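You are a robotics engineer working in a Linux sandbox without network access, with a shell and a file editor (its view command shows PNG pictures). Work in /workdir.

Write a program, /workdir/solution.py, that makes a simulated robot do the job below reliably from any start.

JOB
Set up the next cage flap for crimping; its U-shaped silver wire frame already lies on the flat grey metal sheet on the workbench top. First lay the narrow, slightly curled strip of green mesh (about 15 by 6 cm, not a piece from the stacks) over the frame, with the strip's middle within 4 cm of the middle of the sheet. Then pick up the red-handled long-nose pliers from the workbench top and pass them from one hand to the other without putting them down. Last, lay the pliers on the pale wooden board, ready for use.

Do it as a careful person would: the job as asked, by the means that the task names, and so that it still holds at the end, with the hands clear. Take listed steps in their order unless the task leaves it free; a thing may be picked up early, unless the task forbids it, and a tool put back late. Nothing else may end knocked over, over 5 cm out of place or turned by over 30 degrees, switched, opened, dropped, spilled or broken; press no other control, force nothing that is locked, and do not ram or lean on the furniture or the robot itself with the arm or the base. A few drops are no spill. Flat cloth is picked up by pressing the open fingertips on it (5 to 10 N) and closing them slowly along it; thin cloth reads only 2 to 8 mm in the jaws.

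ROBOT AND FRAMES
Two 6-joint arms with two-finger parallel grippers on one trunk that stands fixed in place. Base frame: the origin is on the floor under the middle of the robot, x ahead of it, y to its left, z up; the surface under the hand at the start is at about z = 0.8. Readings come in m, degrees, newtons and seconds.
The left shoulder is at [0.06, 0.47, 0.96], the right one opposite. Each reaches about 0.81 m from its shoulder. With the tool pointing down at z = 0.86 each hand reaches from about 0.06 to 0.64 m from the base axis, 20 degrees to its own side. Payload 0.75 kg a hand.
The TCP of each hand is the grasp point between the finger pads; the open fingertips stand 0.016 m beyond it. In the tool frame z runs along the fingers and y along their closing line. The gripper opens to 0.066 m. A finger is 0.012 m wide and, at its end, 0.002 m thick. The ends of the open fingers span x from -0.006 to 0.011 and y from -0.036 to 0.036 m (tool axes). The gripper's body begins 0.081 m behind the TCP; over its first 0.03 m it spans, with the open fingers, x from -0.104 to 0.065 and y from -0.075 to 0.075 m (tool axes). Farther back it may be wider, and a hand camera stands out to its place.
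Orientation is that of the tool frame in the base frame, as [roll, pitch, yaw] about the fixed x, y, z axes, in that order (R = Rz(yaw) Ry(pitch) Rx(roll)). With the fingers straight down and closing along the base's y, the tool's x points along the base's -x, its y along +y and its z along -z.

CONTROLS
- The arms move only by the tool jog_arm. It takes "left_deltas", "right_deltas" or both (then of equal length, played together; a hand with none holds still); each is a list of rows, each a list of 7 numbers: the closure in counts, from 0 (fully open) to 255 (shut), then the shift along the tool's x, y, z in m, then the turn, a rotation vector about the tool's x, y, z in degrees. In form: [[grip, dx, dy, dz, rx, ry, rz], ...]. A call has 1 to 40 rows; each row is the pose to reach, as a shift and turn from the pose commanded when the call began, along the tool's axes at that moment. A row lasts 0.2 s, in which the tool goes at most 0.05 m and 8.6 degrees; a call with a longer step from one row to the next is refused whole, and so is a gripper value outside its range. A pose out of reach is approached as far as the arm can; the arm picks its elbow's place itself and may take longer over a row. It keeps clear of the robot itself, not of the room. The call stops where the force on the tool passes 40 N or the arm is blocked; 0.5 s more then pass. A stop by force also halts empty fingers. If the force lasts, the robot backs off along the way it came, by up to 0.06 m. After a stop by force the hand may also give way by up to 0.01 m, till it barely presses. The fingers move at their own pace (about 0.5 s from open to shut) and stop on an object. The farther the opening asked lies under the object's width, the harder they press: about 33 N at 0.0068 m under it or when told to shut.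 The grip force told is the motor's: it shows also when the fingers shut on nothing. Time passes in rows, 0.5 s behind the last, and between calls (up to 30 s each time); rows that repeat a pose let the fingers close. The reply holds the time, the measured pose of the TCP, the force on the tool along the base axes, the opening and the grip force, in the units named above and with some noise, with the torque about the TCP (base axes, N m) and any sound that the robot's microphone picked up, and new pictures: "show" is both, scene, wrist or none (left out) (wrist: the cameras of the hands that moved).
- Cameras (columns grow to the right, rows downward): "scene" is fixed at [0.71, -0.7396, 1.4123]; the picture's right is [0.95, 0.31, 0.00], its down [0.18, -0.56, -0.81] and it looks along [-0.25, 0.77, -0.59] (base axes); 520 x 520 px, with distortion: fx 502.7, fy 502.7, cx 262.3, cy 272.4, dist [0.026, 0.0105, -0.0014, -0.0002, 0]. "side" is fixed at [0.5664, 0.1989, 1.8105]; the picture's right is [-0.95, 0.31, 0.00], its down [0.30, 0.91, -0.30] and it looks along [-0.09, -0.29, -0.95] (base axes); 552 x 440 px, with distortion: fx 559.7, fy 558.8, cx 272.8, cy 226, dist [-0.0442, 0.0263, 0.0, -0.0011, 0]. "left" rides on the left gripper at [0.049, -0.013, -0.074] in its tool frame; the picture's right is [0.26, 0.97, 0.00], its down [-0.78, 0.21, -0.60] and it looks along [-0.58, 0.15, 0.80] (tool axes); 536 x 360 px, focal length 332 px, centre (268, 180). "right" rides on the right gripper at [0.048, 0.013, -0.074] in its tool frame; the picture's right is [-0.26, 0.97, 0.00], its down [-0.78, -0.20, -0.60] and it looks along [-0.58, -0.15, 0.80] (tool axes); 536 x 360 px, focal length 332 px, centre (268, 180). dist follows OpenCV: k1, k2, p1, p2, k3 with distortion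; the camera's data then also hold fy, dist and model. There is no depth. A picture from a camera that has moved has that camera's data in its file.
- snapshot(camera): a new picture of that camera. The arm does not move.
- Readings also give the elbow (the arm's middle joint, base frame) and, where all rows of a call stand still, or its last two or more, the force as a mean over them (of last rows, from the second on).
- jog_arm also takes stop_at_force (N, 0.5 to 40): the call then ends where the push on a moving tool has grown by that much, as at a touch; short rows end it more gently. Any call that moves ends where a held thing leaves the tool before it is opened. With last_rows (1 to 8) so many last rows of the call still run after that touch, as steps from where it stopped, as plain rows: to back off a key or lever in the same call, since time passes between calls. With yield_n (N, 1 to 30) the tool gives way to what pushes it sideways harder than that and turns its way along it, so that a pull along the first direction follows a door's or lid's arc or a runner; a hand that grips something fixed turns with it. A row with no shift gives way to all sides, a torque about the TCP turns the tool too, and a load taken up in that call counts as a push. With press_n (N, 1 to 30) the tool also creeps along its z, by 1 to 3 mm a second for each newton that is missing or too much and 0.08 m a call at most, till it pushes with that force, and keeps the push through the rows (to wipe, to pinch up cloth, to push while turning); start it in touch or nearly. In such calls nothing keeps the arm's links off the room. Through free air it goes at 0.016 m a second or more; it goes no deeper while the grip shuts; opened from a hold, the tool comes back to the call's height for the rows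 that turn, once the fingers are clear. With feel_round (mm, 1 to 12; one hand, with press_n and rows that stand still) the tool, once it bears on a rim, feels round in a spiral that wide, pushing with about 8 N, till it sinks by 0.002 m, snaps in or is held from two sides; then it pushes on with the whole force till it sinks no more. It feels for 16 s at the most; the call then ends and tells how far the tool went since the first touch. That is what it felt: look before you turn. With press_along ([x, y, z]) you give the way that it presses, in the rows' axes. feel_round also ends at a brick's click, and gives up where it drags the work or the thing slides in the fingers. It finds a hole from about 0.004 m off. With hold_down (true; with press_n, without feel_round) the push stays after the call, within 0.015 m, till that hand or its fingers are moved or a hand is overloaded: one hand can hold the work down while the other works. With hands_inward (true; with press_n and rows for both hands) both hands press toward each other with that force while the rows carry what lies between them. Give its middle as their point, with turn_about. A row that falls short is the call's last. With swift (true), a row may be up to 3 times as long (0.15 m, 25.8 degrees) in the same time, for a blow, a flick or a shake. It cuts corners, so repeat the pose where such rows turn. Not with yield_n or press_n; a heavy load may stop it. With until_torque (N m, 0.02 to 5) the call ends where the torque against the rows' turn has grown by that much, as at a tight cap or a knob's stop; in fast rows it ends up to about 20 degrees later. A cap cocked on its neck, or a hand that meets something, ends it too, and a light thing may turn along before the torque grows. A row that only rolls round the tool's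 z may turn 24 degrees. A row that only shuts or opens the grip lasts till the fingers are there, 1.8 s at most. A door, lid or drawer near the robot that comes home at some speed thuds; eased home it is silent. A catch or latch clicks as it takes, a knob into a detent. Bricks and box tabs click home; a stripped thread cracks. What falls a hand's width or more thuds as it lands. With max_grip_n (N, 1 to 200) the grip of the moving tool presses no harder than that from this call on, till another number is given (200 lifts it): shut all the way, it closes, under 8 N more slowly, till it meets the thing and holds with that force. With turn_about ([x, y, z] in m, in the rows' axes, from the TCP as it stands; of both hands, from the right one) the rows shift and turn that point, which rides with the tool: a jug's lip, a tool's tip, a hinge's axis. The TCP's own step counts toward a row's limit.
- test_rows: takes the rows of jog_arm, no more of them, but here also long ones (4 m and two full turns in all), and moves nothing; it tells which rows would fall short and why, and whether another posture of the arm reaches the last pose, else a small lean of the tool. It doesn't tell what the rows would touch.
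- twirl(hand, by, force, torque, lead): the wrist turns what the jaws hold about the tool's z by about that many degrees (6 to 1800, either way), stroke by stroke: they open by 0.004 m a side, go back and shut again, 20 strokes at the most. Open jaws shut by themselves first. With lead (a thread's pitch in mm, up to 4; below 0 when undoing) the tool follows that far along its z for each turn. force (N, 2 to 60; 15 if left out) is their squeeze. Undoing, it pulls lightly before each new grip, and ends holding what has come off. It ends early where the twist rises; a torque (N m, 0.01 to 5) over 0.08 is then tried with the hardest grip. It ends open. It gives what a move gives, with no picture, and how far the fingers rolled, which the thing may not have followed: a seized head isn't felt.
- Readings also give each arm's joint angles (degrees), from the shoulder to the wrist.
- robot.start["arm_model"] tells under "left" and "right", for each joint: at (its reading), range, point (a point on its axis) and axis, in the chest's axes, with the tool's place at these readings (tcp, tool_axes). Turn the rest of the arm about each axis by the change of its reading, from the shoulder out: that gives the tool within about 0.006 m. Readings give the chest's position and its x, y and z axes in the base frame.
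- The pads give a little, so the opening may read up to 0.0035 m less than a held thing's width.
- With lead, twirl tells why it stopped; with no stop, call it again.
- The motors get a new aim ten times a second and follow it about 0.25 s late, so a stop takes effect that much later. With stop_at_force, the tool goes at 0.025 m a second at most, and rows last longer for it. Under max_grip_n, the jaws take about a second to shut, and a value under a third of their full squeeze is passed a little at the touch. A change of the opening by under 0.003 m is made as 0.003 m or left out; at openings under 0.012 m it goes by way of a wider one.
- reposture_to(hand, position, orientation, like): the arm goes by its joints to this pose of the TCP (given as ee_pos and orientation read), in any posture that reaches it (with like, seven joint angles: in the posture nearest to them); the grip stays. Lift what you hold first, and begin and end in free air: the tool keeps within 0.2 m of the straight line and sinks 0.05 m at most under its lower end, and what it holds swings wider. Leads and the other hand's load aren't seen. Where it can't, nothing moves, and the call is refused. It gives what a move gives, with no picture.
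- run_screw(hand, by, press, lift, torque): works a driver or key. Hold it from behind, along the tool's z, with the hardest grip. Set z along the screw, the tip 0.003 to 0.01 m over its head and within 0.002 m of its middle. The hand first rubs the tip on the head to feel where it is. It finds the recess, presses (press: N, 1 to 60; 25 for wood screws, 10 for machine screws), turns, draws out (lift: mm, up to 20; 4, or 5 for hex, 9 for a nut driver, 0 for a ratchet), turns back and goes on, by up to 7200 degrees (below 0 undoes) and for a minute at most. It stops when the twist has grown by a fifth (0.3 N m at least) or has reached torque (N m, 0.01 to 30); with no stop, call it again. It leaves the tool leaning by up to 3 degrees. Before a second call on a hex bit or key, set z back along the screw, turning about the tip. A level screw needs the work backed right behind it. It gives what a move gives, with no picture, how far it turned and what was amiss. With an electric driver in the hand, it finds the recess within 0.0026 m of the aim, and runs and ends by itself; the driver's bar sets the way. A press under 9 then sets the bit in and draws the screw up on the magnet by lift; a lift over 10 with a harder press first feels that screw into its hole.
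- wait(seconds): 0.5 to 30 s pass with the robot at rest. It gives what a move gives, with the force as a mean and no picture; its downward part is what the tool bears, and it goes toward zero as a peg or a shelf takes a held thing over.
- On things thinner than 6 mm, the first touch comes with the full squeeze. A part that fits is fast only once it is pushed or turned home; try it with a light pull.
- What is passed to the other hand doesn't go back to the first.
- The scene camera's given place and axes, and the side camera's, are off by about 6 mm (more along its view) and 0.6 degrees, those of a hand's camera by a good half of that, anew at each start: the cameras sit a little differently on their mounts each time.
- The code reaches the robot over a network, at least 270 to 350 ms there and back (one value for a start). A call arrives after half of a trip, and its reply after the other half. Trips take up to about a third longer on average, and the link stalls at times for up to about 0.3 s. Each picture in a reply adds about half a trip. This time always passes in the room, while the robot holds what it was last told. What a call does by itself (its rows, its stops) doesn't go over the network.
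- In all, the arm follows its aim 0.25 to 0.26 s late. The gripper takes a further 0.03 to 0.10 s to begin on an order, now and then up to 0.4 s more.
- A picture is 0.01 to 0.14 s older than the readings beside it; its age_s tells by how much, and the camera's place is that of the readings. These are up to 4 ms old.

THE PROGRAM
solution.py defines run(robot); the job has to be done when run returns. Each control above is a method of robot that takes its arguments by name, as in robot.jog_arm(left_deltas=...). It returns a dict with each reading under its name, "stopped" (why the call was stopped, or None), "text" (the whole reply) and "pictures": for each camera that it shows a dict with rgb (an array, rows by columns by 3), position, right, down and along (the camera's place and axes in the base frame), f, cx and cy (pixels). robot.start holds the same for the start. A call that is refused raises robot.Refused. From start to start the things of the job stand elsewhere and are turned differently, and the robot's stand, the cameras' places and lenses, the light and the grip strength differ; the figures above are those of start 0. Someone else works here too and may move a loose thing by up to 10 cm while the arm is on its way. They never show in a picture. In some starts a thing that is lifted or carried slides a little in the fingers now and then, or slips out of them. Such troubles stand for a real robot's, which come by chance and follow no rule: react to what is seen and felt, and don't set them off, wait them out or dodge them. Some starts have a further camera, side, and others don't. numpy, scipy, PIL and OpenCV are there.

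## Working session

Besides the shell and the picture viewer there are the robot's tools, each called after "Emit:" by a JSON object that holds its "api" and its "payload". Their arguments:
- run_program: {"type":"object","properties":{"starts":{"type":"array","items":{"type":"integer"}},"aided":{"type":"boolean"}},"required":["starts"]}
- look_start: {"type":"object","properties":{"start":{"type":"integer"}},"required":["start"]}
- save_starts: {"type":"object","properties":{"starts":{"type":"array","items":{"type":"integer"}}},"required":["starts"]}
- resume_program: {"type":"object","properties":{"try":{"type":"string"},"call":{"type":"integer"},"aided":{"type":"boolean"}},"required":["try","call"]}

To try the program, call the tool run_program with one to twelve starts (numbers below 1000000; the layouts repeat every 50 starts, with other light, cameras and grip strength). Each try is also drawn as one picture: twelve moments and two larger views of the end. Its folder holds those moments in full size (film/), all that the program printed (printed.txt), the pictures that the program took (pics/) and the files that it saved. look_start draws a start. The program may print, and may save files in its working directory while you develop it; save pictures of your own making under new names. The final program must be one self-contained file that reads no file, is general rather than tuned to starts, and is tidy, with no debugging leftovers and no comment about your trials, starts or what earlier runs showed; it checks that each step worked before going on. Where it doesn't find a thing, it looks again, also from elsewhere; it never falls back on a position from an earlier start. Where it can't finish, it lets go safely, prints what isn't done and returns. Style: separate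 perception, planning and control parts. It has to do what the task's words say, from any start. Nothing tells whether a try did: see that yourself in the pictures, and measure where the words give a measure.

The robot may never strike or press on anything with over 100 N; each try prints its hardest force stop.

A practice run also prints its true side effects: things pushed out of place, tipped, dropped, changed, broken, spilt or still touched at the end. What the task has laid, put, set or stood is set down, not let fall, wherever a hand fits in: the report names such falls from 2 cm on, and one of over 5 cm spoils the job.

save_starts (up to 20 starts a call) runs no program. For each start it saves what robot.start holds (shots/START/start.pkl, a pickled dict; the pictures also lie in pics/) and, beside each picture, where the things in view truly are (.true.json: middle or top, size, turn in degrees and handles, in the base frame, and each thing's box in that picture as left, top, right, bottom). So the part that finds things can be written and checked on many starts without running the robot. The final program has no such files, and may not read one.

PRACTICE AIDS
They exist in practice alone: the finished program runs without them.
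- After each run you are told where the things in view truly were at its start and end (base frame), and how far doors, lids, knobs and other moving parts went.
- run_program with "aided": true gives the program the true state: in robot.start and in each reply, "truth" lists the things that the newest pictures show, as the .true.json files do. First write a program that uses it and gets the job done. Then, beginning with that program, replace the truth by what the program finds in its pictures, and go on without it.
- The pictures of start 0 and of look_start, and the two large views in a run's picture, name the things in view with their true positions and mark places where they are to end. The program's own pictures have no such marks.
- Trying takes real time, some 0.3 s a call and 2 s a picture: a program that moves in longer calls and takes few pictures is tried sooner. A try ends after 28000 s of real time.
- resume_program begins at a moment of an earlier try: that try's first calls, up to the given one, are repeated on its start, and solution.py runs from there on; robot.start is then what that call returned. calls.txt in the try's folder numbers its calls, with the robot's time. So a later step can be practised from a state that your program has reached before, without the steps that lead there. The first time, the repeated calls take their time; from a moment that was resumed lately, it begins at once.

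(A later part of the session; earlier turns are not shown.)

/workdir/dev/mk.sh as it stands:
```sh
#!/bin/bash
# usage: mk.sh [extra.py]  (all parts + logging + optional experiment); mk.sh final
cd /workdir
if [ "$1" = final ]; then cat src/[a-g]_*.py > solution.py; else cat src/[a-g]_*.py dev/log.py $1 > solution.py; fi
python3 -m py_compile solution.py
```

```bash
cd /workdir && cat src/d_see.py
```

```text
# ======================================================================================
# Perception: the things on the bench
# ======================================================================================

BENCH_AREA = ((0.16, 0.92), (-0.50, 0.50))
MAP_STEP = 0.0045
WOOD_TONE = np.array([0.24, 0.0, -0.21], np.float32)
CUBE = np.array(list(itertools.product((-1.0, 1.0), repeat=3)))
FINGER = np.array([[x, y, 0.017] for x in (-0.004, 0.010) for y in (0.0, 0.004)]
                  + [[x, y, -0.05] for x in (-0.018, 0.027) for y in (0.0, 0.035)])
GRIPPER = np.array([[x, y, z] for x, y, z in [(-0.104, 0.03, -0.10), (-0.09, 0.03, -0.14), (0.077, 0.035, -0.10),
                                              (0.06, 0.035, -0.14), (0.025, 0.075, -0.08), (-0.025, 0.075, -0.08),
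                                              (0.03, 0.06, -0.05), (-0.02, 0.06, -0.05)] for y in (y, -y)])


def fingers(tool, opening):
    return [tool.apply((FINGER + [0, opening / 2, 0]) * [1, side, 1]) for side in (1, -1)]


def arm_parts(calibration, hand, angles, opening):
    """Sets of points whose hulls together cover an arm."""
    tool = calibration.tool(hand, angles)
    shoulder, elbow, wrist = calibration.models[hand].chain(angles)[2][[1, 2, 4]]
    spine = np.vstack([np.linspace(shoulder, elbow, 5), np.linspace(elbow, wrist, 5), tool.apply([[0, 0, -0.13]])])
    return fingers(tool, opening) + [tool.apply(GRIPPER)] + [point + 0.045 * CUBE for point in spine]


class Sight(View):
    """A view that knows which of its pixels the robot itself covers."""

    def __init__(self, picture, pose, parts):
        super().__init__(picture, pose)
        self.tones = np.log(cv2.GaussianBlur(self.rgb.astype(np.float32), (0, 0), 0.6) + 8)
        self.clear = np.ones(self.rgb.shape[:2], np.float32)
        for part in parts:
            if np.all((part - self.pose.p) @ self.pose.R[:, 2] > 0.005):
                cv2.fillConvexPoly(self.clear, cv2.convexHull(self.project(part).round().astype(np.int32)), 0)
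        self.clear = cv2.erode(self.clear, np.ones((5, 5)), borderValue=0)
        grid = bench_grid((0.3, 0.8), (-0.4, 0.4), 0.01)
        tones = self.sample(self.tones, grid)
        wood = tones[(self.sample(self.clear, grid) > 0.99) & (wood_cue(tones) > 0.5)]
        if len(wood) > 50:
            wood = wood[yellowness(wood) < np.percentile(yellowness(wood), 20) + 0.06]
            self.tones += WOOD_TONE - np.median(wood, axis=0)
        else:
            self.tones -= np.median(self.tones[..., 1])


def ramp(values, zero, one):
    return np.clip((values - zero) / (one - zero), 0, 1)


def warmth(tones):
    return tones[..., 0] - tones[..., 1]


def yellowness(tones):
    return tones[..., 1] - tones[..., 2] - warmth(tones)


def wood_cue(tones):
    return ramp(warmth(tones), 0.10, 0.18) * ramp(warmth(tones), 0.7, 0.5)


def sheet_cue(tones):
    return ramp(np.abs(warmth(tones) + 0.02), 0.17, 0.11) * ramp(tones[..., 1], -1.3, -0.9)


def board_cue(tones):
    """Wood of a yellower hue than the bench's, or so bright that it looks white."""
    yellow = ramp(yellowness(tones), 0.0, 0.05) * ramp(warmth(tones), 0.02, 0.06) * ramp(tones[..., 1], -0.6, -0.3)
    white = ramp(np.abs(warmth(tones) - 0.01), 0.1, 0.06) * ramp(tones[..., 1], 0.15, 0.4)
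    return np.maximum(yellow, white)


def red_cue(tones):
    """Red, also where a sheen turns it toward purple."""
    blueness = np.minimum(tones[..., 2] - tones[..., 1] + 0.2, 0.6)
    return ramp(np.minimum(warmth(tones) + blueness, 4 * warmth(tones)), 0.45, 0.75)


def wire_cue(tones):
    """Thin lines that are both greener and darker than what lies round them."""
    kernel = np.ones((5, 5), np.uint8)
    greener = cv2.morphologyEx(warmth(tones), cv2.MORPH_BLACKHAT, kernel)
    darker = cv2.morphologyEx(tones[..., 0], cv2.MORPH_BLACKHAT, kernel)
    return np.clip(np.minimum(4 * greener, 3 * darker), 0, 1)


def mesh_cue(tones):
    """Wires close together, with the bench or the sheet showing through."""
    return ramp(cv2.blur(wire_cue(tones), (9, 9)), 0.04, 0.12) * ramp(cv2.blur(warmth(tones), (9, 9)), -0.25, -0.15)


def silver_cue(tones):
    """Thin lines that are brighter than what lies round them and, unlike the seams, not warm."""
    brighter = cv2.morphologyEx(tones[..., 2], cv2.MORPH_TOPHAT, np.ones((5, 5), np.uint8))
    return ramp(brighter, 0.1, 0.3) * ramp(tones[..., 0] - tones[..., 2], 0.15, 0.05)


def evidence(sights, cue, grid):
    """The cue on a grid, from -1 to 1 and mostly by the sharpest sights; 0 where none sees."""
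    total, weight = 0.0, 1e-9
    for sight in sights:
        offset = (grid - sight.pose.p).astype(np.float32)
        sharpness = sight.focal[0] ** 2 * 1e-6 * np.abs(offset[..., 2]) / np.sum(offset ** 2, axis=-1) ** 1.5
        share = (sight.sample(sight.clear, grid) > 0.99) * sharpness ** 2
        total = total + share * (2 * cue(sight.sample(sight.tones, grid)) - 1)
        weight = weight + share
    return (total / weight).astype(np.float32)


@dataclass(frozen=True)
class Pattern:
    """How a thing looks from above: its cue shows at the inner points and not at the outer ones."""
    cue: object
    height: float
    inner: np.ndarray
    outer: np.ndarray
    enough: float
    period: float = 180.0
    arch: float = 0.0

    def kernel(self, turn, step, half):
        kernel = np.zeros((2 * half + 1, 2 * half + 1), np.float32)
        for points, weight in ((self.inner, 0.5), (self.outer, -0.5)):
            cells = np.round(points @ rot([0, 0, turn])[:2, :2].T / step).astype(int) + half
            np.add.at(kernel, tuple(cells.T), weight / len(points))
        return kernel

    def match(self, sights, frame, reach, step, turns):
        """The best pose within reach of a frame and at these turns from it, and its score (1 at best)."""
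        half = int(np.linalg.norm(self.outer, axis=1).max() / step) + 2
        spans = np.round(np.broadcast_to(reach, 2) / step).astype(int)
        u, v = step * np.mgrid[-half - spans[0]:half + spans[0] + 1, -half - spans[1]:half + spans[1] + 1]
        surface = np.stack([u, v, -self.arch * np.minimum((2 * u / STRIP_SIZE[0]) ** 2, 1.0)], axis=-1)
        image = cv2.GaussianBlur(evidence(sights, self.cue, frame.apply(surface)), (0, 0), 0.8)
        found = []
        for turn in turns:
            scores = cv2.matchTemplate(image, self.kernel(turn, step, half), cv2.TM_CCORR)
            _, score, _, (column, row) = cv2.minMaxLoc(scores)
            found.append((score, turn, *((row, column) - spans) * step))
        score, turn, du, dv = max(found)
        return frame @ flat_pose(du, dv, 0.0, turn), score

    def search(self, sights, near=None, reach=0.15):
        """The best pose on the whole bench, or within reach of a place, and its score."""
        if near is None:
            near, reach = np.mean(BENCH_AREA, axis=1), np.ptp(BENCH_AREA, axis=1) / 2
        frame = flat_pose(near[0], near[1], BENCH_Z + self.height, 0.0)
        pose, _ = self.match(sights, frame, reach, 0.0015, np.arange(0.0, self.period, 7.5))
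        return self.match(sights, pose, 0.012, 0.0015, np.arange(-6.0, 6.1, 1.0))


def lattice(us, vs):
    return np.array(list(itertools.product(us, vs)))


def block(size, spacing=0.002):
    """Points that fill a rectangle about the origin."""
    return lattice(*(np.linspace(-side / 2, side / 2, int(side / spacing) + 1) for side in size))


def slab_pattern(cue, height, size, rim, enough):
    around = block(size + 2 * rim)
    return Pattern(cue, height, block(size - 0.002), around[np.any(np.abs(around) > size / 2 + 0.001, axis=1)], enough)


def grid_pattern():
    """The strip wire by wire: the cue shows on the wires, and neither between nor beside them."""
    long_wires, cross_wires = MESH_PITCH * np.arange(-2, 3), MESH_PITCH * np.arange(-5.5, 6)
    along, across = np.arange(-0.071, 0.072, 0.001), np.arange(-0.029, 0.030, 0.001)
    gaps = np.r_[MESH_PITCH * np.arange(-2.5, 3), -3 * MESH_PITCH, 3 * MESH_PITCH]
    return Pattern(wire_cue, 0.0133, np.vstack([lattice(along, long_wires), lattice(cross_wires, across)]),
                   np.vstack([lattice(along, gaps), lattice(MESH_PITCH * np.r_[-6.5, -6:7, 6.5], across)]),
                   0.1, arch=0.0127)


def handle_balls(hinge=0.0):
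    """Balls that make up the two red handles, in the pliers' frame; the second swings on the hinge."""
    u = np.linspace(HANDLE[0, 0], HANDLE[-1, 0], 36)
    v, radii = (np.interp(-u, -HANDLE[:, 0], HANDLE[:, k]) for k in (1, 2))
    fixed = np.c_[u, v, 0 * u]
    return np.vstack([fixed, fixed * [1, -1, 1] @ rot([0, 0, -hinge]).T]), np.r_[radii, radii]


def handles_pattern():
    centres, radii = handle_balls()
    points = block((0.24, 0.08), 0.001)
    gap = np.min(np.linalg.norm(points[:, None] - centres[:, :2], axis=2) - radii, axis=1)
    return Pattern(red_cue, PLIERS_HEIGHT, points[gap < 0], points[(gap > 0.002) & (gap < 0.012)], 0.35, 360.0)


SHEET_SIZE = np.array([0.25, 0.185])
BOARD_SIZE, BOARD_HEIGHT = np.array([0.24, 0.14]), 0.015
STRIP_SIZE, MESH_PITCH = np.array([0.146, 0.061]), 0.0127
PLIERS_HEIGHT, HANDLE_FLATNESS = 0.007, 0.72
HANDLE = np.array([[-0.0307, -0.0118, 0.0053], [-0.038, -0.0143, 0.0045], [-0.056, -0.0188, 0.0050],
                   [-0.073, -0.0207, 0.0049], [-0.0955, -0.0203, 0.0042]])
HANDLES_MIDDLE = np.array([-0.06, 0.0, 0.0])
SHEET = slab_pattern(sheet_cue, 0.002, SHEET_SIZE, 0.02, 0.5)
BOARD = slab_pattern(board_cue, BOARD_HEIGHT, BOARD_SIZE, 0.02, 0.45)
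STRIP = slab_pattern(mesh_cue, 0.009, STRIP_SIZE, 0.02, 0.4)
STRIP_WIRES = grid_pattern()
PLIERS = handles_pattern()
PATTERNS = {"sheet": SHEET, "board": BOARD, "strip": STRIP, "pliers": PLIERS}


def fit_strip(sight, guess, reach):
    """The strip's pose from its wires, near a guess; None if they aren't there."""
    pose, score = STRIP_WIRES.match([sight], guess, reach, 0.001, np.arange(-5.0, 5.1, 1.0))
    if score < STRIP_WIRES.enough:
        return None
    return STRIP_WIRES.match([sight], pose, 0.002, 0.0006, np.arange(-1.0, 1.1, 0.5))[0]


def frame_middle(sight, sheet):
    """The middle of the silver wire that lies on the sheet, in the sheet's frame."""
    grid = bench_grid(*np.outer(SHEET_SIZE / 2 - 0.01, [-1, 1]), 0.001, 0.001)
    wire = grid[evidence([sight], silver_cue, sheet.apply(grid)) > 0.5]
    if len(wire) < 100:
        raise Trouble("the wire frame did not show on the sheet")
    return wire.mean(axis=0)


def red_outline(sight):
    """Rays along the outlines of red patches, but for where the robot or the picture's edge cuts them."""
    red = ((red_cue(sight.tones) > 0.5) & (sight.clear > 0)).astype(np.uint8)
    outlines = cv2.findContours(cv2.morphologyEx(red, cv2.MORPH_CLOSE, np.ones((3, 3))),
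                                cv2.RETR_EXTERNAL, cv2.CHAIN_APPROX_NONE)[0]
    pixels = np.vstack([np.zeros((0, 2), int)] + [line[:, 0] for line in outlines if len(line) > 15])
    pixels = pixels[cv2.erode(sight.clear, np.ones((5, 5)))[pixels[:, 1], pixels[:, 0]] > 0]
    return sight.rays(pixels.astype(float)) if len(pixels) else np.zeros((0, 3))


def outline_misses(pose, hinge, sight, rays):
    """By how much rays pass outside the handles, and how far along them that is."""
    centres, radii = handle_balls(hinge)
    squash = np.array([1.0, 1.0, HANDLE_FLATNESS])
    to_centres = centres - pose.inverse().apply(sight.pose.p) * squash
    directions = rays @ pose.R * squash
    along = directions @ to_centres.T / np.linalg.norm(directions, axis=1, keepdims=True)
    misses = np.sqrt(np.maximum(np.sum(to_centres ** 2, axis=1) - along ** 2, 1e-12)) - radii
    return misses.min(axis=1), np.linalg.norm(to_centres, axis=1).mean()


def redness(pose, hinge, sights):
    """Of the handles' points that these sights should show, the share that is red."""
    points = pose.apply(handle_balls(hinge)[0])[None]
    seen = np.array([sight.sample(sight.clear, points)[0] > 0.99 for sight in sights])
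    red = np.array([red_cue(sight.sample(sight.tones, points))[0] > 0.5 for sight in sights])
    return (seen & red).sum() / max(seen.sum(), 20)


def fit_pliers(sights, guess, shift_spread, turn_spread):
    """The pliers' pose from the handles' outlines, near a guess with this spread; None if they aren't there."""
    spread = np.r_[np.broadcast_to(shift_spread, 3), np.broadcast_to(turn_spread, 3), 2.0]
    outlines = [(sight, red_outline(sight)) for sight in sights]
    middle = guess.apply(HANDLES_MIDDLE)

    def unpack(state):
        change = state * spread
        turn = rot(change[3:6])
        return Pose(middle + change[:3] + turn @ (guess.p - middle), turn @ guess.R), change[6]

    def residuals(state, chosen, slack):
        parts = [state]
        for sight, rays in chosen:
            misses, distance = outline_misses(*unpack(state), sight, rays)
            misses = misses / np.hypot(slack, distance / sight.focal[0])
            parts.append(0.5 * np.sign(misses) * np.sqrt(np.log1p(misses ** 2)))
        return np.concatenate(parts)

    state = np.zeros(7)
    for slack, gate in ((0.006, 0.03), (0.002, 0.012), (0.0004, 0.005)):
        near = [(sight, rays[outline_misses(*unpack(state), sight, rays)[0] < gate]) for sight, rays in outlines]
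        chosen = [(sight, rays[::len(rays) // 150 + 1]) for sight, rays in near if len(rays) > 20]
        state = least_squares(residuals, state, args=(chosen, slack), max_nfev=20).x
    pose, hinge = unpack(state)
    return pose if redness(pose, hinge, sights) > 0.6 else None


def covers(pose, size, points):
    """How far inside a level rectangle each point is; below zero for those outside."""
    return np.min(size / 2 - np.abs(pose.inverse().apply(points)[..., :2]), axis=-1)


def clutter_heights(sights, things):
    """A map of what else stands on the bench: wires count as low, and all that isn't wood as tall."""
    grid = bench_grid(*BENCH_AREA, MAP_STEP / 3, BENCH_Z + 0.003)
    wires = cv2.dilate((evidence(sights, silver_cue, grid) > -0.3).astype(np.uint8), np.ones((3, 3)))
    tall = cv2.blur(evidence(sights, wood_cue, grid), (11, 11)) < -0.01
    heights = np.where(tall, 0.25, 0.004 * wires)
    for name, size in (("sheet", SHEET_SIZE), ("board", BOARD_SIZE), ("strip", STRIP_SIZE), ("pliers", (0.2, 0.06))):
        own = covers(things[name], np.array(size), grid) > -0.025
        heights[own] = 0.004 * wires[own] if name == "sheet" else 0.0
    heights[grid[..., 0] < things["sheet"].p[0] - SHEET_SIZE[0] / 2] = 0.0
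    return heights[::3, ::3]
```

```bash
cd /workdir && dev/mk.sh && echo built
```

```text
built
```

Emit:
{"api": "run_program", "payload": {"starts": [2,4,7,8,12,14,18,19]}}

```text
start 2: the program ran to its end; ended at 217 s after 96 calls; force stops 0; side effects: none; picture: runs/048_start2/film.png
truly, at the start (base frame, m): curled fifteen by six centimetre mesh panel middle [0.332, 0.017, 0.807], turned 56.0 degrees; zinc sheet middle [0.41, -0.18, 0.801], turned -90.0 degrees; long-nose pliers middle [0.63, 0.026, 0.807], turned 68.0 degrees; cage base board middle [0.347, 0.276, 0.807], turned 82.0 degrees; wire frame middle [0.451, -0.159, 0.803], turned -90.0 degrees; long-nose pliers handle middle [0.6, 0.016, 0.807], turned to 0.0 degrees (shut 0.0, open 30.0); bottle cap middle [0.589, -0.381, 0.995], turned -70.0 degrees; finished mesh flap middle [0.598, 0.344, 0.822], turned 138.0 degrees; finished mesh flap middle [0.597, 0.352, 0.829], turned 138.0 degrees; finished mesh flap middle [0.601, 0.346, 0.825], turned 137.0 degrees; finished mesh flap middle [0.602, 0.354, 0.836], turned 139.0 degrees; finished mesh flap middle [0.597, 0.356, 0.832], turned 134.0 degrees; finished mesh flap middle [0.594, 0.343, 0.812], turned 136.0 degrees; finished mesh flap middle [0.59, 0.349, 0.815], turned 135.0 degrees; finished mesh flap middle [0.592, 0.345, 0.808], turned 137.0 degrees; finished mesh flap middle [0.591, 0.361, 0.819], turned 131.0 degrees
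truly, at the end (base frame, m): curled fifteen by six centimetre mesh panel middle [0.397, -0.169, 0.81], turned 0.0 degrees; zinc sheet middle [0.41, -0.18, 0.801], turned -90.0 degrees; long-nose pliers middle [0.356, 0.273, 0.822], turned 83.0 degrees; cage base board middle [0.347, 0.276, 0.807], turned 82.0 degrees; long-nose pliers handle middle [0.33, 0.256, 0.822], turned to 0.9 degrees (shut 0.0, open 30.0); bottle cap middle [0.589, -0.381, 0.995], turned -70.0 degrees; wire frame middle [0.451, -0.159, 0.803], turned -90.0 degrees; water bottle middle [0.589, -0.381, 0.899], turned -70.0 degrees
truly, parts that move: long-nose pliers handle turns from 0 (shut) to 30 (open) degrees: 0 at the start, 0 to 0.9 on the way, 0.9 at the end; row of wire ends turns from 0 (shut) to 100 (open) degrees: -0 at the start, -0 to -0 on the way, -0 at the end
Done: the strip lies over the frame, and the pliers changed hands and lie on the board.

start 4: the program ran to its end; ended at 209 s after 99 calls; force stops 0; side effects: none; picture: runs/048_start4/film.png
truly, at the start (base frame, m): curled fifteen by six centimetre mesh panel middle [0.321, -0.026, 0.807], turned 64.0 degrees; zinc sheet middle [0.41, -0.23, 0.801], turned -90.0 degrees; long-nose pliers middle [0.618, -0.027, 0.807], turned -178.0 degrees; cage base board middle [0.35, 0.194, 0.807], turned 95.0 degrees; wire frame middle [0.451, -0.209, 0.803], turned -90.0 degrees; bottle cap middle [0.589, -0.431, 0.995], turned -70.0 degrees; long-nose pliers handle middle [0.639, -0.05, 0.807], turned to 0.0 degrees (shut 0.0, open 30.0); water bottle middle [0.589, -0.431, 0.899], turned -70.0 degrees; finished mesh flap middle [0.598, 0.294, 0.822], turned 138.0 degrees; finished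 mesh flap middle [0.597, 0.302, 0.829], turned 138.0 degrees; finished mesh flap middle [0.601, 0.296, 0.825], turned 137.0 degrees; finished mesh flap middle [0.594, 0.293, 0.812], turned 136.0 degrees; finished mesh flap middle [0.602, 0.304, 0.836], turned 139.0 degrees; finished mesh flap middle [0.59, 0.299, 0.815], turned 135.0 degrees; finished mesh flap middle [0.597, 0.306, 0.832], turned 134.0 degrees; finished mesh flap middle [0.592, 0.295, 0.808], turned 137.0 degrees
truly, at the end (base frame, m): curled fifteen by six centimetre mesh panel middle [0.405, -0.219, 0.81], turned 2.0 degrees; zinc sheet middle [0.41, -0.23, 0.801], turned -90.0 degrees; long-nose pliers middle [0.343, 0.193, 0.822], turned -80.0 degrees; cage base board middle [0.35, 0.194, 0.807], turned 95.0 degrees; long-nose pliers handle middle [0.362, 0.218, 0.822], turned to 0.5 degrees (shut 0.0, open 30.0); wire frame middle [0.451, -0.209, 0.803], turned -90.0 degrees; bottle cap middle [0.589, -0.431, 0.995], turned -70.0 degrees; water bottle middle [0.589, -0.431, 0.899], turned -70.0 degrees
truly, parts that move: long-nose pliers handle turns from 0 (shut) to 30 (open) degrees: 0 at the start, 0 to 0.5 on the way, 0.5 at the end; row of wire tips turns from 0 (shut) to 120 (open) degrees: -0 at the start, -0 to -0 on the way, -0 at the end; row of wire tips turns from 0 (shut) to 120 (open) degrees: -0 at the start, -0 to -0 on the way, -0 at the end; row of wire tips turns from 0 (shut) to 120 (open) degrees: -0 at the start, -0 to -0 on the way, -0 at the end; row of wire tips turns from 0 (shut) to 120 (open) degrees: -0 at the start, -0 to -0 on the way, -0 at the end; row of wire tips turns from 0 (shut) to 120 (open) degrees: -0 at the start, -0 to -0 on the way, -0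 at the end; row of wire tips turns from 0 (shut) to 120 (open) degrees: -0 at the start, -0 to -0 on the way, -0 at the end; row of wire tips turns from 0 (shut) to 120 (open) degrees: -0 at the start, -0 to -0 on the way, -0 at the end
Done: the strip lies over the frame, and the pliers changed hands and lie on the board.

start 7: the program ran to its end; ended at 246 s after 116 calls; force stops 0; side effects: base board was pushed out of place; picture: runs/048_start7/film.png
truly, at the start (base frame, m): curled fifteen by six centimetre mesh panel middle [0.337, 0.01, 0.806], turned 7.0 degrees; zinc sheet middle [0.46, -0.18, 0.801], turned -90.0 degrees; long-nose pliers middle [0.658, 0.063, 0.807], turned 99.0 degrees; cage base board middle [0.396, 0.228, 0.807], turned 78.0 degrees; wire frame middle [0.501, -0.159, 0.803], turned -90.0 degrees; long-nose pliers handle middle [0.638, 0.038, 0.807], turned to 0.0 degrees (shut 0.0, open 30.0); water bottle middle [0.639, -0.381, 0.899], turned -70.0 degrees
truly, at the end (base frame, m): curled fifteen by six centimetre mesh panel middle [0.448, -0.17, 0.81], turned 0.0 degrees; zinc sheet middle [0.46, -0.18, 0.801], turned -90.0 degrees; long-nose pliers middle [0.356, 0.245, 0.822], turned 65.0 degrees; cage base board middle [0.337, 0.258, 0.807], turned 78.0 degrees; long-nose pliers handle middle [0.326, 0.236, 0.822], turned to 0.4 degrees (shut 0.0, open 30.0); wire frame middle [0.501, -0.159, 0.803], turned -90.0 degrees; water bottle middle [0.639, -0.381, 0.899], turned -70.0 degrees
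truly, parts that move: long-nose pliers handle turns from 0 (shut) to 30 (open) degrees: 0 at the start, 0 to 0.7 on the way, 0.4 at the end; row of wire ends turns from 0 (shut) to 100 (open) degrees: -0 at the start, -0 to -0 on the way, -0 at the end; row of wire tips turns from 0 (shut) to 120 (open) degrees: -0 at the start, -0 to -0 on the way, -0 at the end; row of wire tips turns from 0 (shut) to 120 (open) degrees: -0 at the start, -0 to -0 on the way, -0 at the end; row of wire tips turns from 0 (shut) to 120 (open) degrees: -0 at the start, -0 to -0 on the way, -0 at the end; row of wire tips turns from 0 (shut) to 120 (open) degrees: -0 at the start, -0 to -0 on the way, -0 at the end; row of wire tips turns from 0 (shut) to 120 (open) degrees: -0 at the start, -0 to -0 on the way, -0 at the end; row of wire ends turns from 0 (shut) to 100 (open) degrees: -0 at the start, -0 to -0 on the way, -0 at the end
Done: the strip lies over the frame, and the pliers changed hands and lie on the board.

start 8: the program ran to its end; ended at 367 s after 152 calls; force stops 0; side effects: base board was pushed out of place; picture: runs/048_start8/film.png
truly, at the start (base frame, m): curled fifteen by six centimetre mesh panel middle [0.292, -0.018, 0.807], turned 171.0 degrees; zinc sheet middle [0.41, -0.18, 0.801], turned -90.0 degrees; long-nose pliers middle [0.718, 0.076, 0.807], turned -177.0 degrees; cage base board middle [0.38, 0.2, 0.807], turned 0.0 degrees; wire frame middle [0.451, -0.159, 0.803], turned -90.0 degrees; bottle cap middle [0.589, -0.381, 0.995], turned -70.0 degrees; water bottle middle [0.589, -0.381, 0.899], turned -70.0 degrees; finished mesh flap middle [0.598, 0.344, 0.822], turned 138.0 degrees; finished mesh flap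 middle [0.597, 0.352, 0.829], turned 138.0 degrees; finished mesh flap middle [0.601, 0.346, 0.825], turned 137.0 degrees; finished mesh flap middle [0.602, 0.354, 0.836], turned 139.0 degrees; finished mesh flap middle [0.597, 0.356, 0.832], turned 134.0 degrees; finished mesh flap middle [0.594, 0.343, 0.812], turned 136.0 degrees; finished mesh flap middle [0.59, 0.349, 0.815], turned 135.0 degrees; finished mesh flap middle [0.592, 0.345, 0.808], turned 137.0 degrees; finished mesh flap middle [0.591, 0.361, 0.819], turned 131.0 degrees
truly, at the end (base frame, m): curled fifteen by six centimetre mesh panel middle [0.404, -0.17, 0.81], turned 0.0 degrees; zinc sheet middle [0.41, -0.18, 0.801], turned -90.0 degrees; long-nose pliers middle [0.392, 0.187, 0.807], turned 22.0 degrees; cage base board middle [0.385, 0.293, 0.807], turned 13.0 degrees; bottle cap middle [0.589, -0.381, 0.995], turned -70.0 degrees; long-nose pliers handle middle [0.364, 0.201, 0.807], turned to -0.0 degrees (shut 0.0, open 30.0); wire frame middle [0.451, -0.159, 0.803], turned -90.0 degrees; water bottle middle [0.589, -0.381, 0.899], turned -70.0 degrees
truly, parts that move: long-nose pliers handle turns from 0 (shut) to 30 (open) degrees: 0 at the start, 0 to 1.6 on the way, -0 at the end; row of wire ends turns from 0 (shut) to 100 (open) degrees: -0 at the start, -0 to -0 on the way, -0 at the end; row of wire tips turns from 0 (shut) to 120 (open) degrees: -0 at the start, -0 to -0 on the way, -0 at the end; row of wire ends turns from 0 (shut) to 100 (open) degrees: -0 at the start, -0 to -0 on the way, -0 at the end; row of wire tips turns from 0 (shut) to 120 (open) degrees: -0 at the start, -0 to -0 on the way, -0 at the end; row of wire tips turns from 0 (shut) to 120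 (open) degrees: -0 at the start, -0 to -0 on the way, -0 at the end; row of wire ends turns from 0 (shut) to 100 (open) degrees: -0 at the start, -0 to -0 on the way, -0 at the end; row of wire ends turns from 0 (shut) to 100 (open) degrees: 0 at the start, 0 to 0 on the way, 0 at the end
Trying again: the pliers' handles did not show in the other hand.
Trying again: the board is out of reach.
Trying again: the pliers lie out of reach.
Trying again: the pliers lie out of reach.
Trying again: the pliers lie out of reach.
Trying again: the pliers lie out of reach.
Not done: lay the pliers on the board. In the end the pliers lie out of reach.

start 12: the program ran to its end; ended at 224 s after 104 calls; force stops 0; side effects: none; picture: runs/048_start12/film.png
truly, at the start (base frame, m): curled fifteen by six centimetre mesh panel middle [0.331, -0.02, 0.807], turned -134.0 degrees; zinc sheet middle [0.41, -0.23, 0.801], turned -90.0 degrees; long-nose pliers middle [0.68, -0.091, 0.807], turned -167.0 degrees; cage base board middle [0.314, 0.207, 0.807], turned -118.0 degrees; wire frame middle [0.451, -0.209, 0.803], turned -90.0 degrees; bottle cap middle [0.589, -0.431, 0.995], turned -70.0 degrees; water bottle middle [0.589, -0.431, 0.899], turned -70.0 degrees; long-nose pliers handle middle [0.706, -0.109, 0.807], turned to 0.0 degrees (shut 0.0, open 30.0); mesh square middle [0.741, 0.133, 0.848], turned -90.0 degrees; finished mesh flap middle [0.598, 0.294, 0.822], turned 138.0 degrees; finished mesh flap middle [0.597, 0.302, 0.829], turned 138.0 degrees; finished mesh flap middle [0.601, 0.296, 0.825], turned 137.0 degrees; mesh square middle [0.742, 0.133, 0.846], turned -90.0 degrees; mesh square middle [0.742, 0.133, 0.844],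 turned -90.0 degrees
truly, at the end (base frame, m): curled fifteen by six centimetre mesh panel middle [0.394, -0.22, 0.81], turned -180.0 degrees; zinc sheet middle [0.41, -0.23, 0.801], turned -90.0 degrees; long-nose pliers middle [0.308, 0.21, 0.822], turned -112.0 degrees; cage base board middle [0.314, 0.207, 0.807], turned -118.0 degrees; long-nose pliers handle middle [0.338, 0.221, 0.822], turned to 0.3 degrees (shut 0.0, open 30.0); wire frame middle [0.451, -0.209, 0.803], turned -90.0 degrees; bottle cap middle [0.589, -0.431, 0.995], turned -70.0 degrees; water bottle middle [0.589, -0.431, 0.899], turned -70.0 degrees
truly, parts that move: long-nose pliers handle turns from 0 (shut) to 30 (open) degrees: 0 at the start, 0 to 0.6 on the way, 0.3 at the end; row of wire tips turns from 0 (shut) to 120 (open) degrees: -0 at the start, -0 to -0 on the way, -0 at the end; row of wire tips turns from 0 (shut) to 120 (open) degrees: -0 at the start, -0 to -0 on the way, -0 at the end; row of wire tips turns from 0 (shut) to 120 (open) degrees: -0 at the start, -0 to -0 on the way, -0 at the end
Done: the strip lies over the frame, and the pliers changed hands and lie on the board.

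start 14: the program ran to its end; ended at 278 s after 124 calls; force stops 0; side effects: none; picture: runs/048_start14/film.png
truly, at the start (base frame, m): curled fifteen by six centimetre mesh panel middle [0.402, -0.05, 0.807], turned 6.0 degrees; zinc sheet middle [0.41, -0.18, 0.801], turned -90.0 degrees; long-nose pliers middle [0.609, 0.045, 0.807], turned -108.0 degrees; cage base board middle [0.32, 0.222, 0.807], turned 73.0 degrees; wire frame middle [0.451, -0.159, 0.803], turned -90.0 degrees; long-nose pliers handle middle [0.637, 0.057, 0.807], turned to 0.0 degrees (shut 0.0, open 30.0); bottle cap middle [0.589, -0.381, 0.995], turned -70.0 degrees; mesh square middle [0.741, 0.183, 0.848], turned -90.0 degrees; spike stand middle [0.726, 0.183, 0.867], turned -90.0 degrees; mesh square middle [0.742, 0.183, 0.846], turned -90.0 degrees; mesh square middle [0.742, 0.183, 0.844], turned -90.0 degrees; mesh square middle [0.742, 0.183, 0.842], turned -90.0 degrees; mesh square middle [0.743, 0.183, 0.84], turned -90.0 degrees; mesh square middle [0.742, 0.183, 0.838], turned -91.0 degrees; mesh square middle [0.743, 0.182, 0.836], turned -91.0 degrees; mesh square middle [0.742, 0.184, 0.834], turned -93.0 degrees
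truly, at the end (base frame, m): curled fifteen by six centimetre mesh panel middle [0.402, -0.17, 0.81], turned 0.0 degrees; zinc sheet middle [0.41, -0.18, 0.801], turned -90.0 degrees; long-nose pliers middle [0.367, 0.233, 0.822], turned -89.0 degrees; cage base board middle [0.385, 0.232, 0.807], turned 74.0 degrees; long-nose pliers handle middle [0.391, 0.254, 0.822], turned to 0.4 degrees (shut 0.0, open 30.0); bottle cap middle [0.589, -0.381, 0.995], turned -70.0 degrees; wire frame middle [0.451, -0.159, 0.803], turned -90.0 degrees; water bottle middle [0.589, -0.381, 0.899], turned -70.0 degrees
truly, parts that move: long-nose pliers handle turns from 0 (shut) to 30 (open) degrees: 0 at the start, 0 to 0.6 on the way, 0.4 at the end; row of wire ends turns from 0 (shut) to 100 (open) degrees: -0 at the start, -0 to -0 on the way, -0 at the end; row of wire tips turns from 0 (shut) to 120 (open) degrees: -0 at the start, -0 to -0 on the way, -0 at the end
Done: the strip lies over the frame, and the pliers changed hands and lie on the board.

start 18: the program ran to its end; ended at 296 s after 122 calls; force stops 0; side effects: none; picture: runs/048_start18/film.png
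truly, at the start (base frame, m): curled fifteen by six centimetre mesh panel middle [0.385, -0.009, 0.807], turned -8.0 degrees; zinc sheet middle [0.46, -0.18, 0.801], turned -90.0 degrees; long-nose pliers middle [0.588, 0.042, 0.807], turned 81.0 degrees; cage base board middle [0.345, 0.26, 0.807], turned 96.0 degrees; wire frame middle [0.501, -0.159, 0.803], turned -90.0 degrees; long-nose pliers handle middle [0.561, 0.025, 0.807], turned to 0.0 degrees (shut 0.0, open 30.0)
truly, at the end (base frame, m): curled fifteen by six centimetre mesh panel middle [0.453, -0.168, 0.81], turned 180.0 degrees; zinc sheet middle [0.46, -0.18, 0.801], turned -90.0 degrees; long-nose pliers middle [0.356, 0.261, 0.822], turned 100.0 degrees; cage base board middle [0.345, 0.26, 0.807], turned 96.0 degrees; long-nose pliers handle middle [0.336, 0.236, 0.822], turned to 0.7 degrees (shut 0.0, open 30.0); wire frame middle [0.501, -0.159, 0.803], turned -90.0 degrees; bottle cap middle [0.639, -0.381, 0.995], turned -70.0 degrees
truly, parts that move: long-nose pliers handle turns from 0 (shut) to 30 (open) degrees: 0 at the start, 0 to 0.8 on the way, 0.7 at the end; row of wire tips turns from 0 (shut) to 120 (open) degrees: -0 at the start, -0 to -0 on the way, -0 at the end; row of wire tips turns from 0 (shut) to 120 (open) degrees: -0 at the start, -0 to -0 on the way, -0 at the end
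Done: the strip lies over the frame, and the pliers changed hands and lie on the board.

start 19: the program ran to its end; ended at 271 s after 115 calls; force stops 0; side effects: none; picture: runs/048_start19/film.png
truly, at the start (base frame, m): curled fifteen by six centimetre mesh panel middle [0.348, -0.027, 0.807], turned 163.0 degrees; zinc sheet middle [0.41, -0.23, 0.801], turned -90.0 degrees; long-nose pliers middle [0.699, 0.015, 0.807], turned -151.0 degrees; cage base board middle [0.38, 0.15, 0.807], turned 0.0 degrees; wire frame middle [0.451, -0.209, 0.803], turned -90.0 degrees; bottle cap middle [0.589, -0.431, 0.995], turned -70.0 degrees; water bottle middle [0.589, -0.431, 0.899], turned -70.0 degrees; mesh square middle [0.741, 0.133, 0.848], turned -90.0 degrees; mesh square middle [0.742, 0.133, 0.846], turned -90.0 degrees; mesh square middle [0.742, 0.133, 0.844], turned -90.0 degrees; finished mesh flap middle [0.598, 0.294, 0.822], turned 138.0 degrees; mesh square middle [0.742, 0.133, 0.842], turned -90.0 degrees; spike stand middle [0.726, 0.133, 0.867], turned -90.0 degrees; finished mesh flap middle [0.597, 0.302, 0.829], turned 138.0 degrees; finished mesh flap middle [0.601, 0.296, 0.825], turned 137.0 degrees; mesh square middle [0.743, 0.133, 0.84], turned -90.0 degrees
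truly, at the end (base frame, m): curled fifteen by six centimetre mesh panel middle [0.4, -0.22, 0.81], turned -1.0 degrees; zinc sheet middle [0.41, -0.23, 0.801], turned -90.0 degrees; long-nose pliers middle [0.378, 0.145, 0.822], turned 3.0 degrees; cage base board middle [0.38, 0.149, 0.807], turned 0.0 degrees; wire frame middle [0.451, -0.209, 0.803], turned -90.0 degrees; long-nose pliers handle middle [0.356, 0.167, 0.822], turned to 0.4 degrees (shut 0.0, open 30.0); bottle cap middle [0.589, -0.431, 0.995], turned -70.0 degrees; water bottle middle [0.589, -0.431, 0.899], turned -70.0 degrees
truly, parts that move: row of wire tips turns from 0 (shut) to 120 (open) degrees: -0 at the start, -0 to -0 on the way, -0 at the end; row of wire ends turns from 0 (shut) to 100 (open) degrees: 0 at the start, 0 to 0 on the way, -0 at the end; row of wire tips turns from 0 (shut) to 120 (open) degrees: -0 at the start, -0 to -0 on the way, -0 at the end; row of wire tips turns from 0 (shut) to 120 (open) degrees: -0 at the start, -0 to -0 on the way, -0 at the end; long-nose pliers handle turns from 0 (shut) to 30 (open) degrees: 0 at the start, 0 to 0.9 on the way, 0.4 at the end; row of wire tips turns from 0 (shut) to 120 (open) degrees: -0 at the start, -0 to -0 on the way, -0 at the end; row of wire tips turns from 0 (shut) to 120 (open) degrees: -0 at the start, -0 to -0 on the way, -0 at the end; row of wire tips turns from 0 (shut) to 120 (open) degrees: -0 at the start, -0 to -0 on the way, -0 at the end
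Done: the strip lies over the frame, and the pliers changed hands and lie on the board.
```

```bash
cd /workdir && cat runs/048_start7/notes.txt | cut -c1-190 | tail -n +18
```

```text
29 strip_move (0.441,-0.172,0.817 y0 t0) -> <right (0.003,0.000,0.007 y180 t0) (0.441,-0.172,0.817 y0 t0)> 
30 swing (0.290,-0.034,0.931 y-120 t0) -> None err [ 0.5 -0.5  2.5] dz -2.5 0.5 F [-8.6, -16.2, -2.1] e61 p77
31 search [1] . -> <(0.331,0.006,0.809 y7 t0) 0.7685> mesh_cue
31 measure_strip . 0.016 -> (0.331,0.007,0.813 y7 t0) 
31 strip_move (0.441,-0.172,0.817 y0 t0) -> <right (0.003,0.000,0.007 y180 t0) (0.441,-0.172,0.817 y0 t0)> 
32 swing (0.334,0.007,0.870 y-172 t0) -> None err [-0.1  0.1  0.6] dz -0.6 0.3 F [-12.8, -20.9, -0.9] e44 p77
33 measure_strip . <0.005 0.03> -> (0.331,0.008,0.813 y6 t0) 
34 swing (0.334,0.009,0.840 y-174 t0) -> None err [-0.8  0.  -0.4] dz 0.4 0.3 F [1.6, 3.4, 6.1] e46 p73
35 measure_strip . <0.005 0.03> -> (0.332,0.008,0.813 y6 t0) 
36 trace [1] 0.004 -> None err [-0.4  0.3  0.9] dz -0.9 0.2 F [3.8, 4.0, 5.1] e47 p70
37 squeeze 6 -> None w60.6 z817.6
38 trace [1] 0.008 -> None err [ 1.  -0.2 10.6] dz -10.6 0.9 F [2.0, 4.1, -7.8] e44 p76
39 swing (0.444,-0.172,0.854 y180 t0) . -> None err [0.5 0.5 7.1] dz -7.1 0.8 F [16.2, 14.5, -3.1] e70 p64
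40 trace [1] 0.005 -> None err [-0.3  0.3 -0.9] dz 0.9 0.3 F [15.3, 12.8, -4.3] e70 p64
43 search [3] . -> <(0.465,-0.183,0.802 y0 t0) 0.7884> sheet_cue
43 has_moved sheet right -> False 
44 trace [1] 0.008 -> None err [ 1.2 -1.1  0.9] dz -0.9 0.6 F [2.3, 2.9, 5.8] e71 p62
45 trace [1] 0.004 -> None err [-0.1 -0.4 -0.2] dz 0.2 0.4 F [3.8, 1.3, 7.3] e72 p59
47 trace [2] 0.008 -> None err [0.2 0.  0.2] dz -0.2 0.1 F [0.4, -1.1, -9.2] e67 p71
48 set_down r (0.441,-0.172,0.817 y0 t0) -> None 
49 swing (0.352,-0.222,1.021 y-144 t0) -> None err [ 0.5  0.3 -4.5] dz 4.5 1.0 F [12.7, 10.1, 2.3] e80 p82
50 search [1] . -> <(0.456,-0.181,0.802 y0 t0) 0.7144> sheet_cue
50 search [1] . -> <(0.440,-0.171,0.809 y0 t0) 0.6454> mesh_cue
50 strip_is_laid -> True 
51 swing (0.301,0.079,0.936 y-116 t30) -> None err [ 3.1 -0.2  1.3] dz -2.7 0.6 F [-7.8, -17.2, -0.9] e61 p44
52 search [1] . -> <(0.393,0.228,0.815 y78 t0) 0.8504> board_cue
53 swing (0.240,-0.330,1.080 y180 t10) -> None err [ 2.1  0.9 -2.4] dz 2.8 1.0 F [9.2, 7.5, 5.5] e95 p99
54 swing (0.554,0.086,0.894 y143 t30) -> None err [ 8.6 -0.9  7.3] dz -10.6 1.4 F [-14.2, 12.8, 1.6] e55 p46
55 search [1] . -> <(0.649,0.081,0.807 y101 t0) 0.7047> red_cue
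55 measure_pliers [1] -> (0.650,0.083,0.807 y99 t0) 
55 choose_hand -> <Move 7.4 [l (0.011, 0.0) t44 k20] (0.583,0.077,0.807 y135 t0) .> 
55 measure_pliers [1] -> (0.650,0.083,0.807 y99 t0) 
56 swing (0.591,0.122,0.894 y119 t30) -> None err [-0.7 -0.7  0.8] dz -0.4 0.2 F [-20.4, 11.0, -1.0] e45 p56
57 measure_pliers [2] -> (0.650,0.083,0.807 y99 t0) 
57 last_look [l (0.011, 0.0) t44 k20] . -> Move 7.3 [l (0.011, 0.0) t44 k20] (0.583,0.077,0.807 y135 t0) 
59 swing (0.639,0.118,0.844 y119 t44) -> None err [ 0.7 -0.5 -0.4] dz -0.2 0.3 F [-18.9, 8.1, 4.1] e43 p43
60 trace [1] 0.004 -> None err [ 6.8 -0.6  6.6] dz -9.5 0.6 F [23.2, -10.1, -6.5] e48 p41
61 trace [1] 0.004 -> None err [ 0.9 -0.3  0.4] dz -0.8 0.4 F [-19.6, 10.2, 4.1] e45 p41
62 trace [1] 0.004 -> None err [-0.3  2.3 -0.1] dz 0.3 0.5 F [-8.5, 4.8, 3.8] e41 p41
63 trace [1] 0.004 -> None err [ 0.5 -1.2  0. ] dz -0.4 0.2 F [-22.8, 10.7, 3.7] e39 p42
64 trace [1] 0.004 -> None err [-0.  -0.7 -0.2] dz 0.2 0.2 F [-23.6, 11.7, 4.2] e36 p43
65 squeeze 14 -> None w14.8 z819.9
66 trace [12] 0.008 -> None err [-3.3  0.7 -1.5] dz 3.1 0.6 F [20.4, -12.1, -5.9] e58 p31
68 trace [2] 0.008 -> None err [-3.8  0.5 -3.3] dz 4.9 0.3 F [16.3, -12.1, -4.2] e62 p38
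70 swing (0.537,0.088,0.913 y142 t20) -> None err [-1.1  1.  -1.5] dz 1.8 0.6 F [-17.8, 16.8, -2.3] e44 p64
71 search [1] . -> <(0.583,0.078,0.807 y135 t0) 0.8943> red_cue
71 measure_pliers [1] -> (0.582,0.078,0.807 y136 t0) 
71 choose_hand -> <Move 1.5 [l NECK t44 k0.0] None .> 
71 measure_pliers [1] -> (0.582,0.078,0.807 y136 t0) 
72 swing (0.531,0.077,0.913 y150 t20) -> None err [-0.8  0.4  1. ] dz -0.7 0.4 F [-19.0, 16.3, -2.8] e42 p66
73 measure_pliers [2] -> (0.582,0.078,0.807 y136 t0) 
73 last_look [l NECK t44 k0.0] . -> Move 1.5 [l NECK t44 k0.0] None 
75 swing (0.613,0.064,0.861 y150 t44) -> None err [-1.  -1.1 -1.3] dz 1.7 0.3 F [1.3, -2.0, 4.6] e49 p29
76 trace [1] 0.005 -> None err [ 1.6  0.3 -0. ] dz -1.1 0.6 F [-15.4, 12.8, 3.8] e47 p27
77 trace [1] 0.004 -> None err [-4.7  0.7 -2.3] dz 4.9 0.6 F [-15.2, 14.0, 7.1] e47 p25
78 squeeze 200 -> None w10.4 z817.6
79 trace [1] 0.008 -> None err [ 2.6 -1.6  2.2] dz -3.4 0.5 F [1.8, -2.0, -9.9] e45 p30
79 meeting [l NECK t44 k0.0] [r END t44 k0.0] -> (0.520,0.100,0.856 y76 t0) 
80 swing (0.523,0.059,0.867 y90 t44) . -> None err [ 2.7 -0.1  2.4] dz -3.6 0.3 F [18.4, -13.6, -7.8] e54 p55
81 swing (0.405,-0.001,0.962 y-148 t20) -> None err [ 1.8 -0.5  5.4] dz -5.7 0.8 F [-11.8, -18.6, -3.1] e48 p66
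82 held_pliers [1] (0.520,0.100,0.853 y76 t0) -> (0.506,0.100,0.859 y76 t1) 
83 swing (0.502,-0.013,0.902 y-100 t45) None -> None err [1.2 0.  0.6] dz -1.3 0.5 F [-1.5, -0.2, 5.8] e56 p43
84 held_pliers [2] (0.520,0.100,0.853 y76 t0) -> (0.507,0.101,0.858 y76 t1) 
86 trace [1] 0.005 -> None err [-1.1  0.7  0.4] dz 0.5 0.3 F [-16.7, -13.2, 3.0] e52 p43
87 trace [1] 0.004 -> None err [ 0.7 -0.4 -1.1] dz 0.3 0.2 F [-18.9, -15.1, 1.7] e47 p43
88 squeeze 200 -> None w10.7 z861.3
90 trace [2] 0.008 -> None err [-3.2  0.6 -3.3] dz 4.6 0.8 F [18.7, -11.5, -2.8] e55 p62
93 swing (0.429,0.076,0.975 y148 t10) -> None err [-0.3  1.2 -5.3] dz 5.3 0.5 F [0.7, 0.7, -7.9] e50 p80
95 swing (0.220,0.380,1.080 y180 t10) -> None err [ 3.8 -0.6 -6. ] dz 6.5 1.6 F [8.2, -5.9, 4.5] e101 p106
96 swing (0.383,0.155,0.863 y-112 t44) . -> None err [ 3.1 -2.9  0.6] dz -2.5 0.7 F [-10.9, -22.6, 2.2] e41 p30
97 trace [1] 0.005 -> None err [-0.4  0.3  0.2] dz 0.2 0.3 F [4.9, 3.1, 4.5] e41 p29
100 search [3] . -> <(0.346,0.262,0.815 y77 t0) 0.6838> board_cue
100 has_moved board right -> True 
101 swing (0.335,0.189,0.863 y-113 t44) . -> None err [1.2 4.2 0.9] dz -1.5 0.5 F [-11.6, -29.4, 0.9] e35 p31
102 trace [1] 0.005 -> None err [-0.   2.3 -0.2] dz 0.1 0.4 F [-11.5, -27.3, 0.1] e35 p31
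103 trace [1] 0.005 -> None err [-0.2 -1.4  0. ] dz 0.1 0.1 F [-9.1, -19.7, 1.2] e35 p31
106 search [3] . -> <(0.346,0.262,0.815 y77 t0) 0.6689> board_cue
106 has_moved board right -> False 
107 trace [1] 0.008 -> None err [-2.8 -1.5 -1.8] dz 3.2 0.5 F [2.8, 5.0, 5.3] e35 p30
108 trace [1] 0.004 -> None err [-3.1 -0.4 -1.8] dz 3.4 0.6 F [2.4, 4.9, 6.5] e36 p27
110 trace [2] 0.008 -> None err [ 9.5 -1.   8.5] dz -12.7 0.9 F [10.4, 25.4, -5.6] e48 p28
111 set_down r (0.354,0.269,0.822 y62 t0) -> None 
112 swing (0.260,0.108,0.936 y-111 t30) -> None err [4.  0.8 7.4] dz -8.4 0.4 F [7.8, 21.7, -1.2] e57 p46
113 search [1] . -> <(0.334,0.264,0.815 y78 t0) 0.6464> board_cue
113 search [1] . -> <(0.371,0.303,0.807 y64 t0) 0.7359> red_cue
113 measure_pliers [1] -> (0.355,0.276,0.822 y65 t0) 
113 pliers_are_laid -> True 
114 swing (0.355,-0.220,1.021 y-144 t0) -> None err [ 2.   0.6 -5.7] dz 5.7 0.7 F [12.3, 10.6, 1.7] e79 p83
115 search [1] . -> <(0.455,-0.181,0.802 y1 t0) 0.7061> sheet_cue
115 search [1] . -> <(0.438,-0.172,0.809 y0 t0) 0.6673> mesh_cue
115 strip_is_laid -> True 
116 swing (0.240,-0.330,1.080 y180 t10) -> None err [-0.  -0.7 -2. ] dz 2.0 1.2 F [7.9, 7.0, 4.3] e95 p99
```

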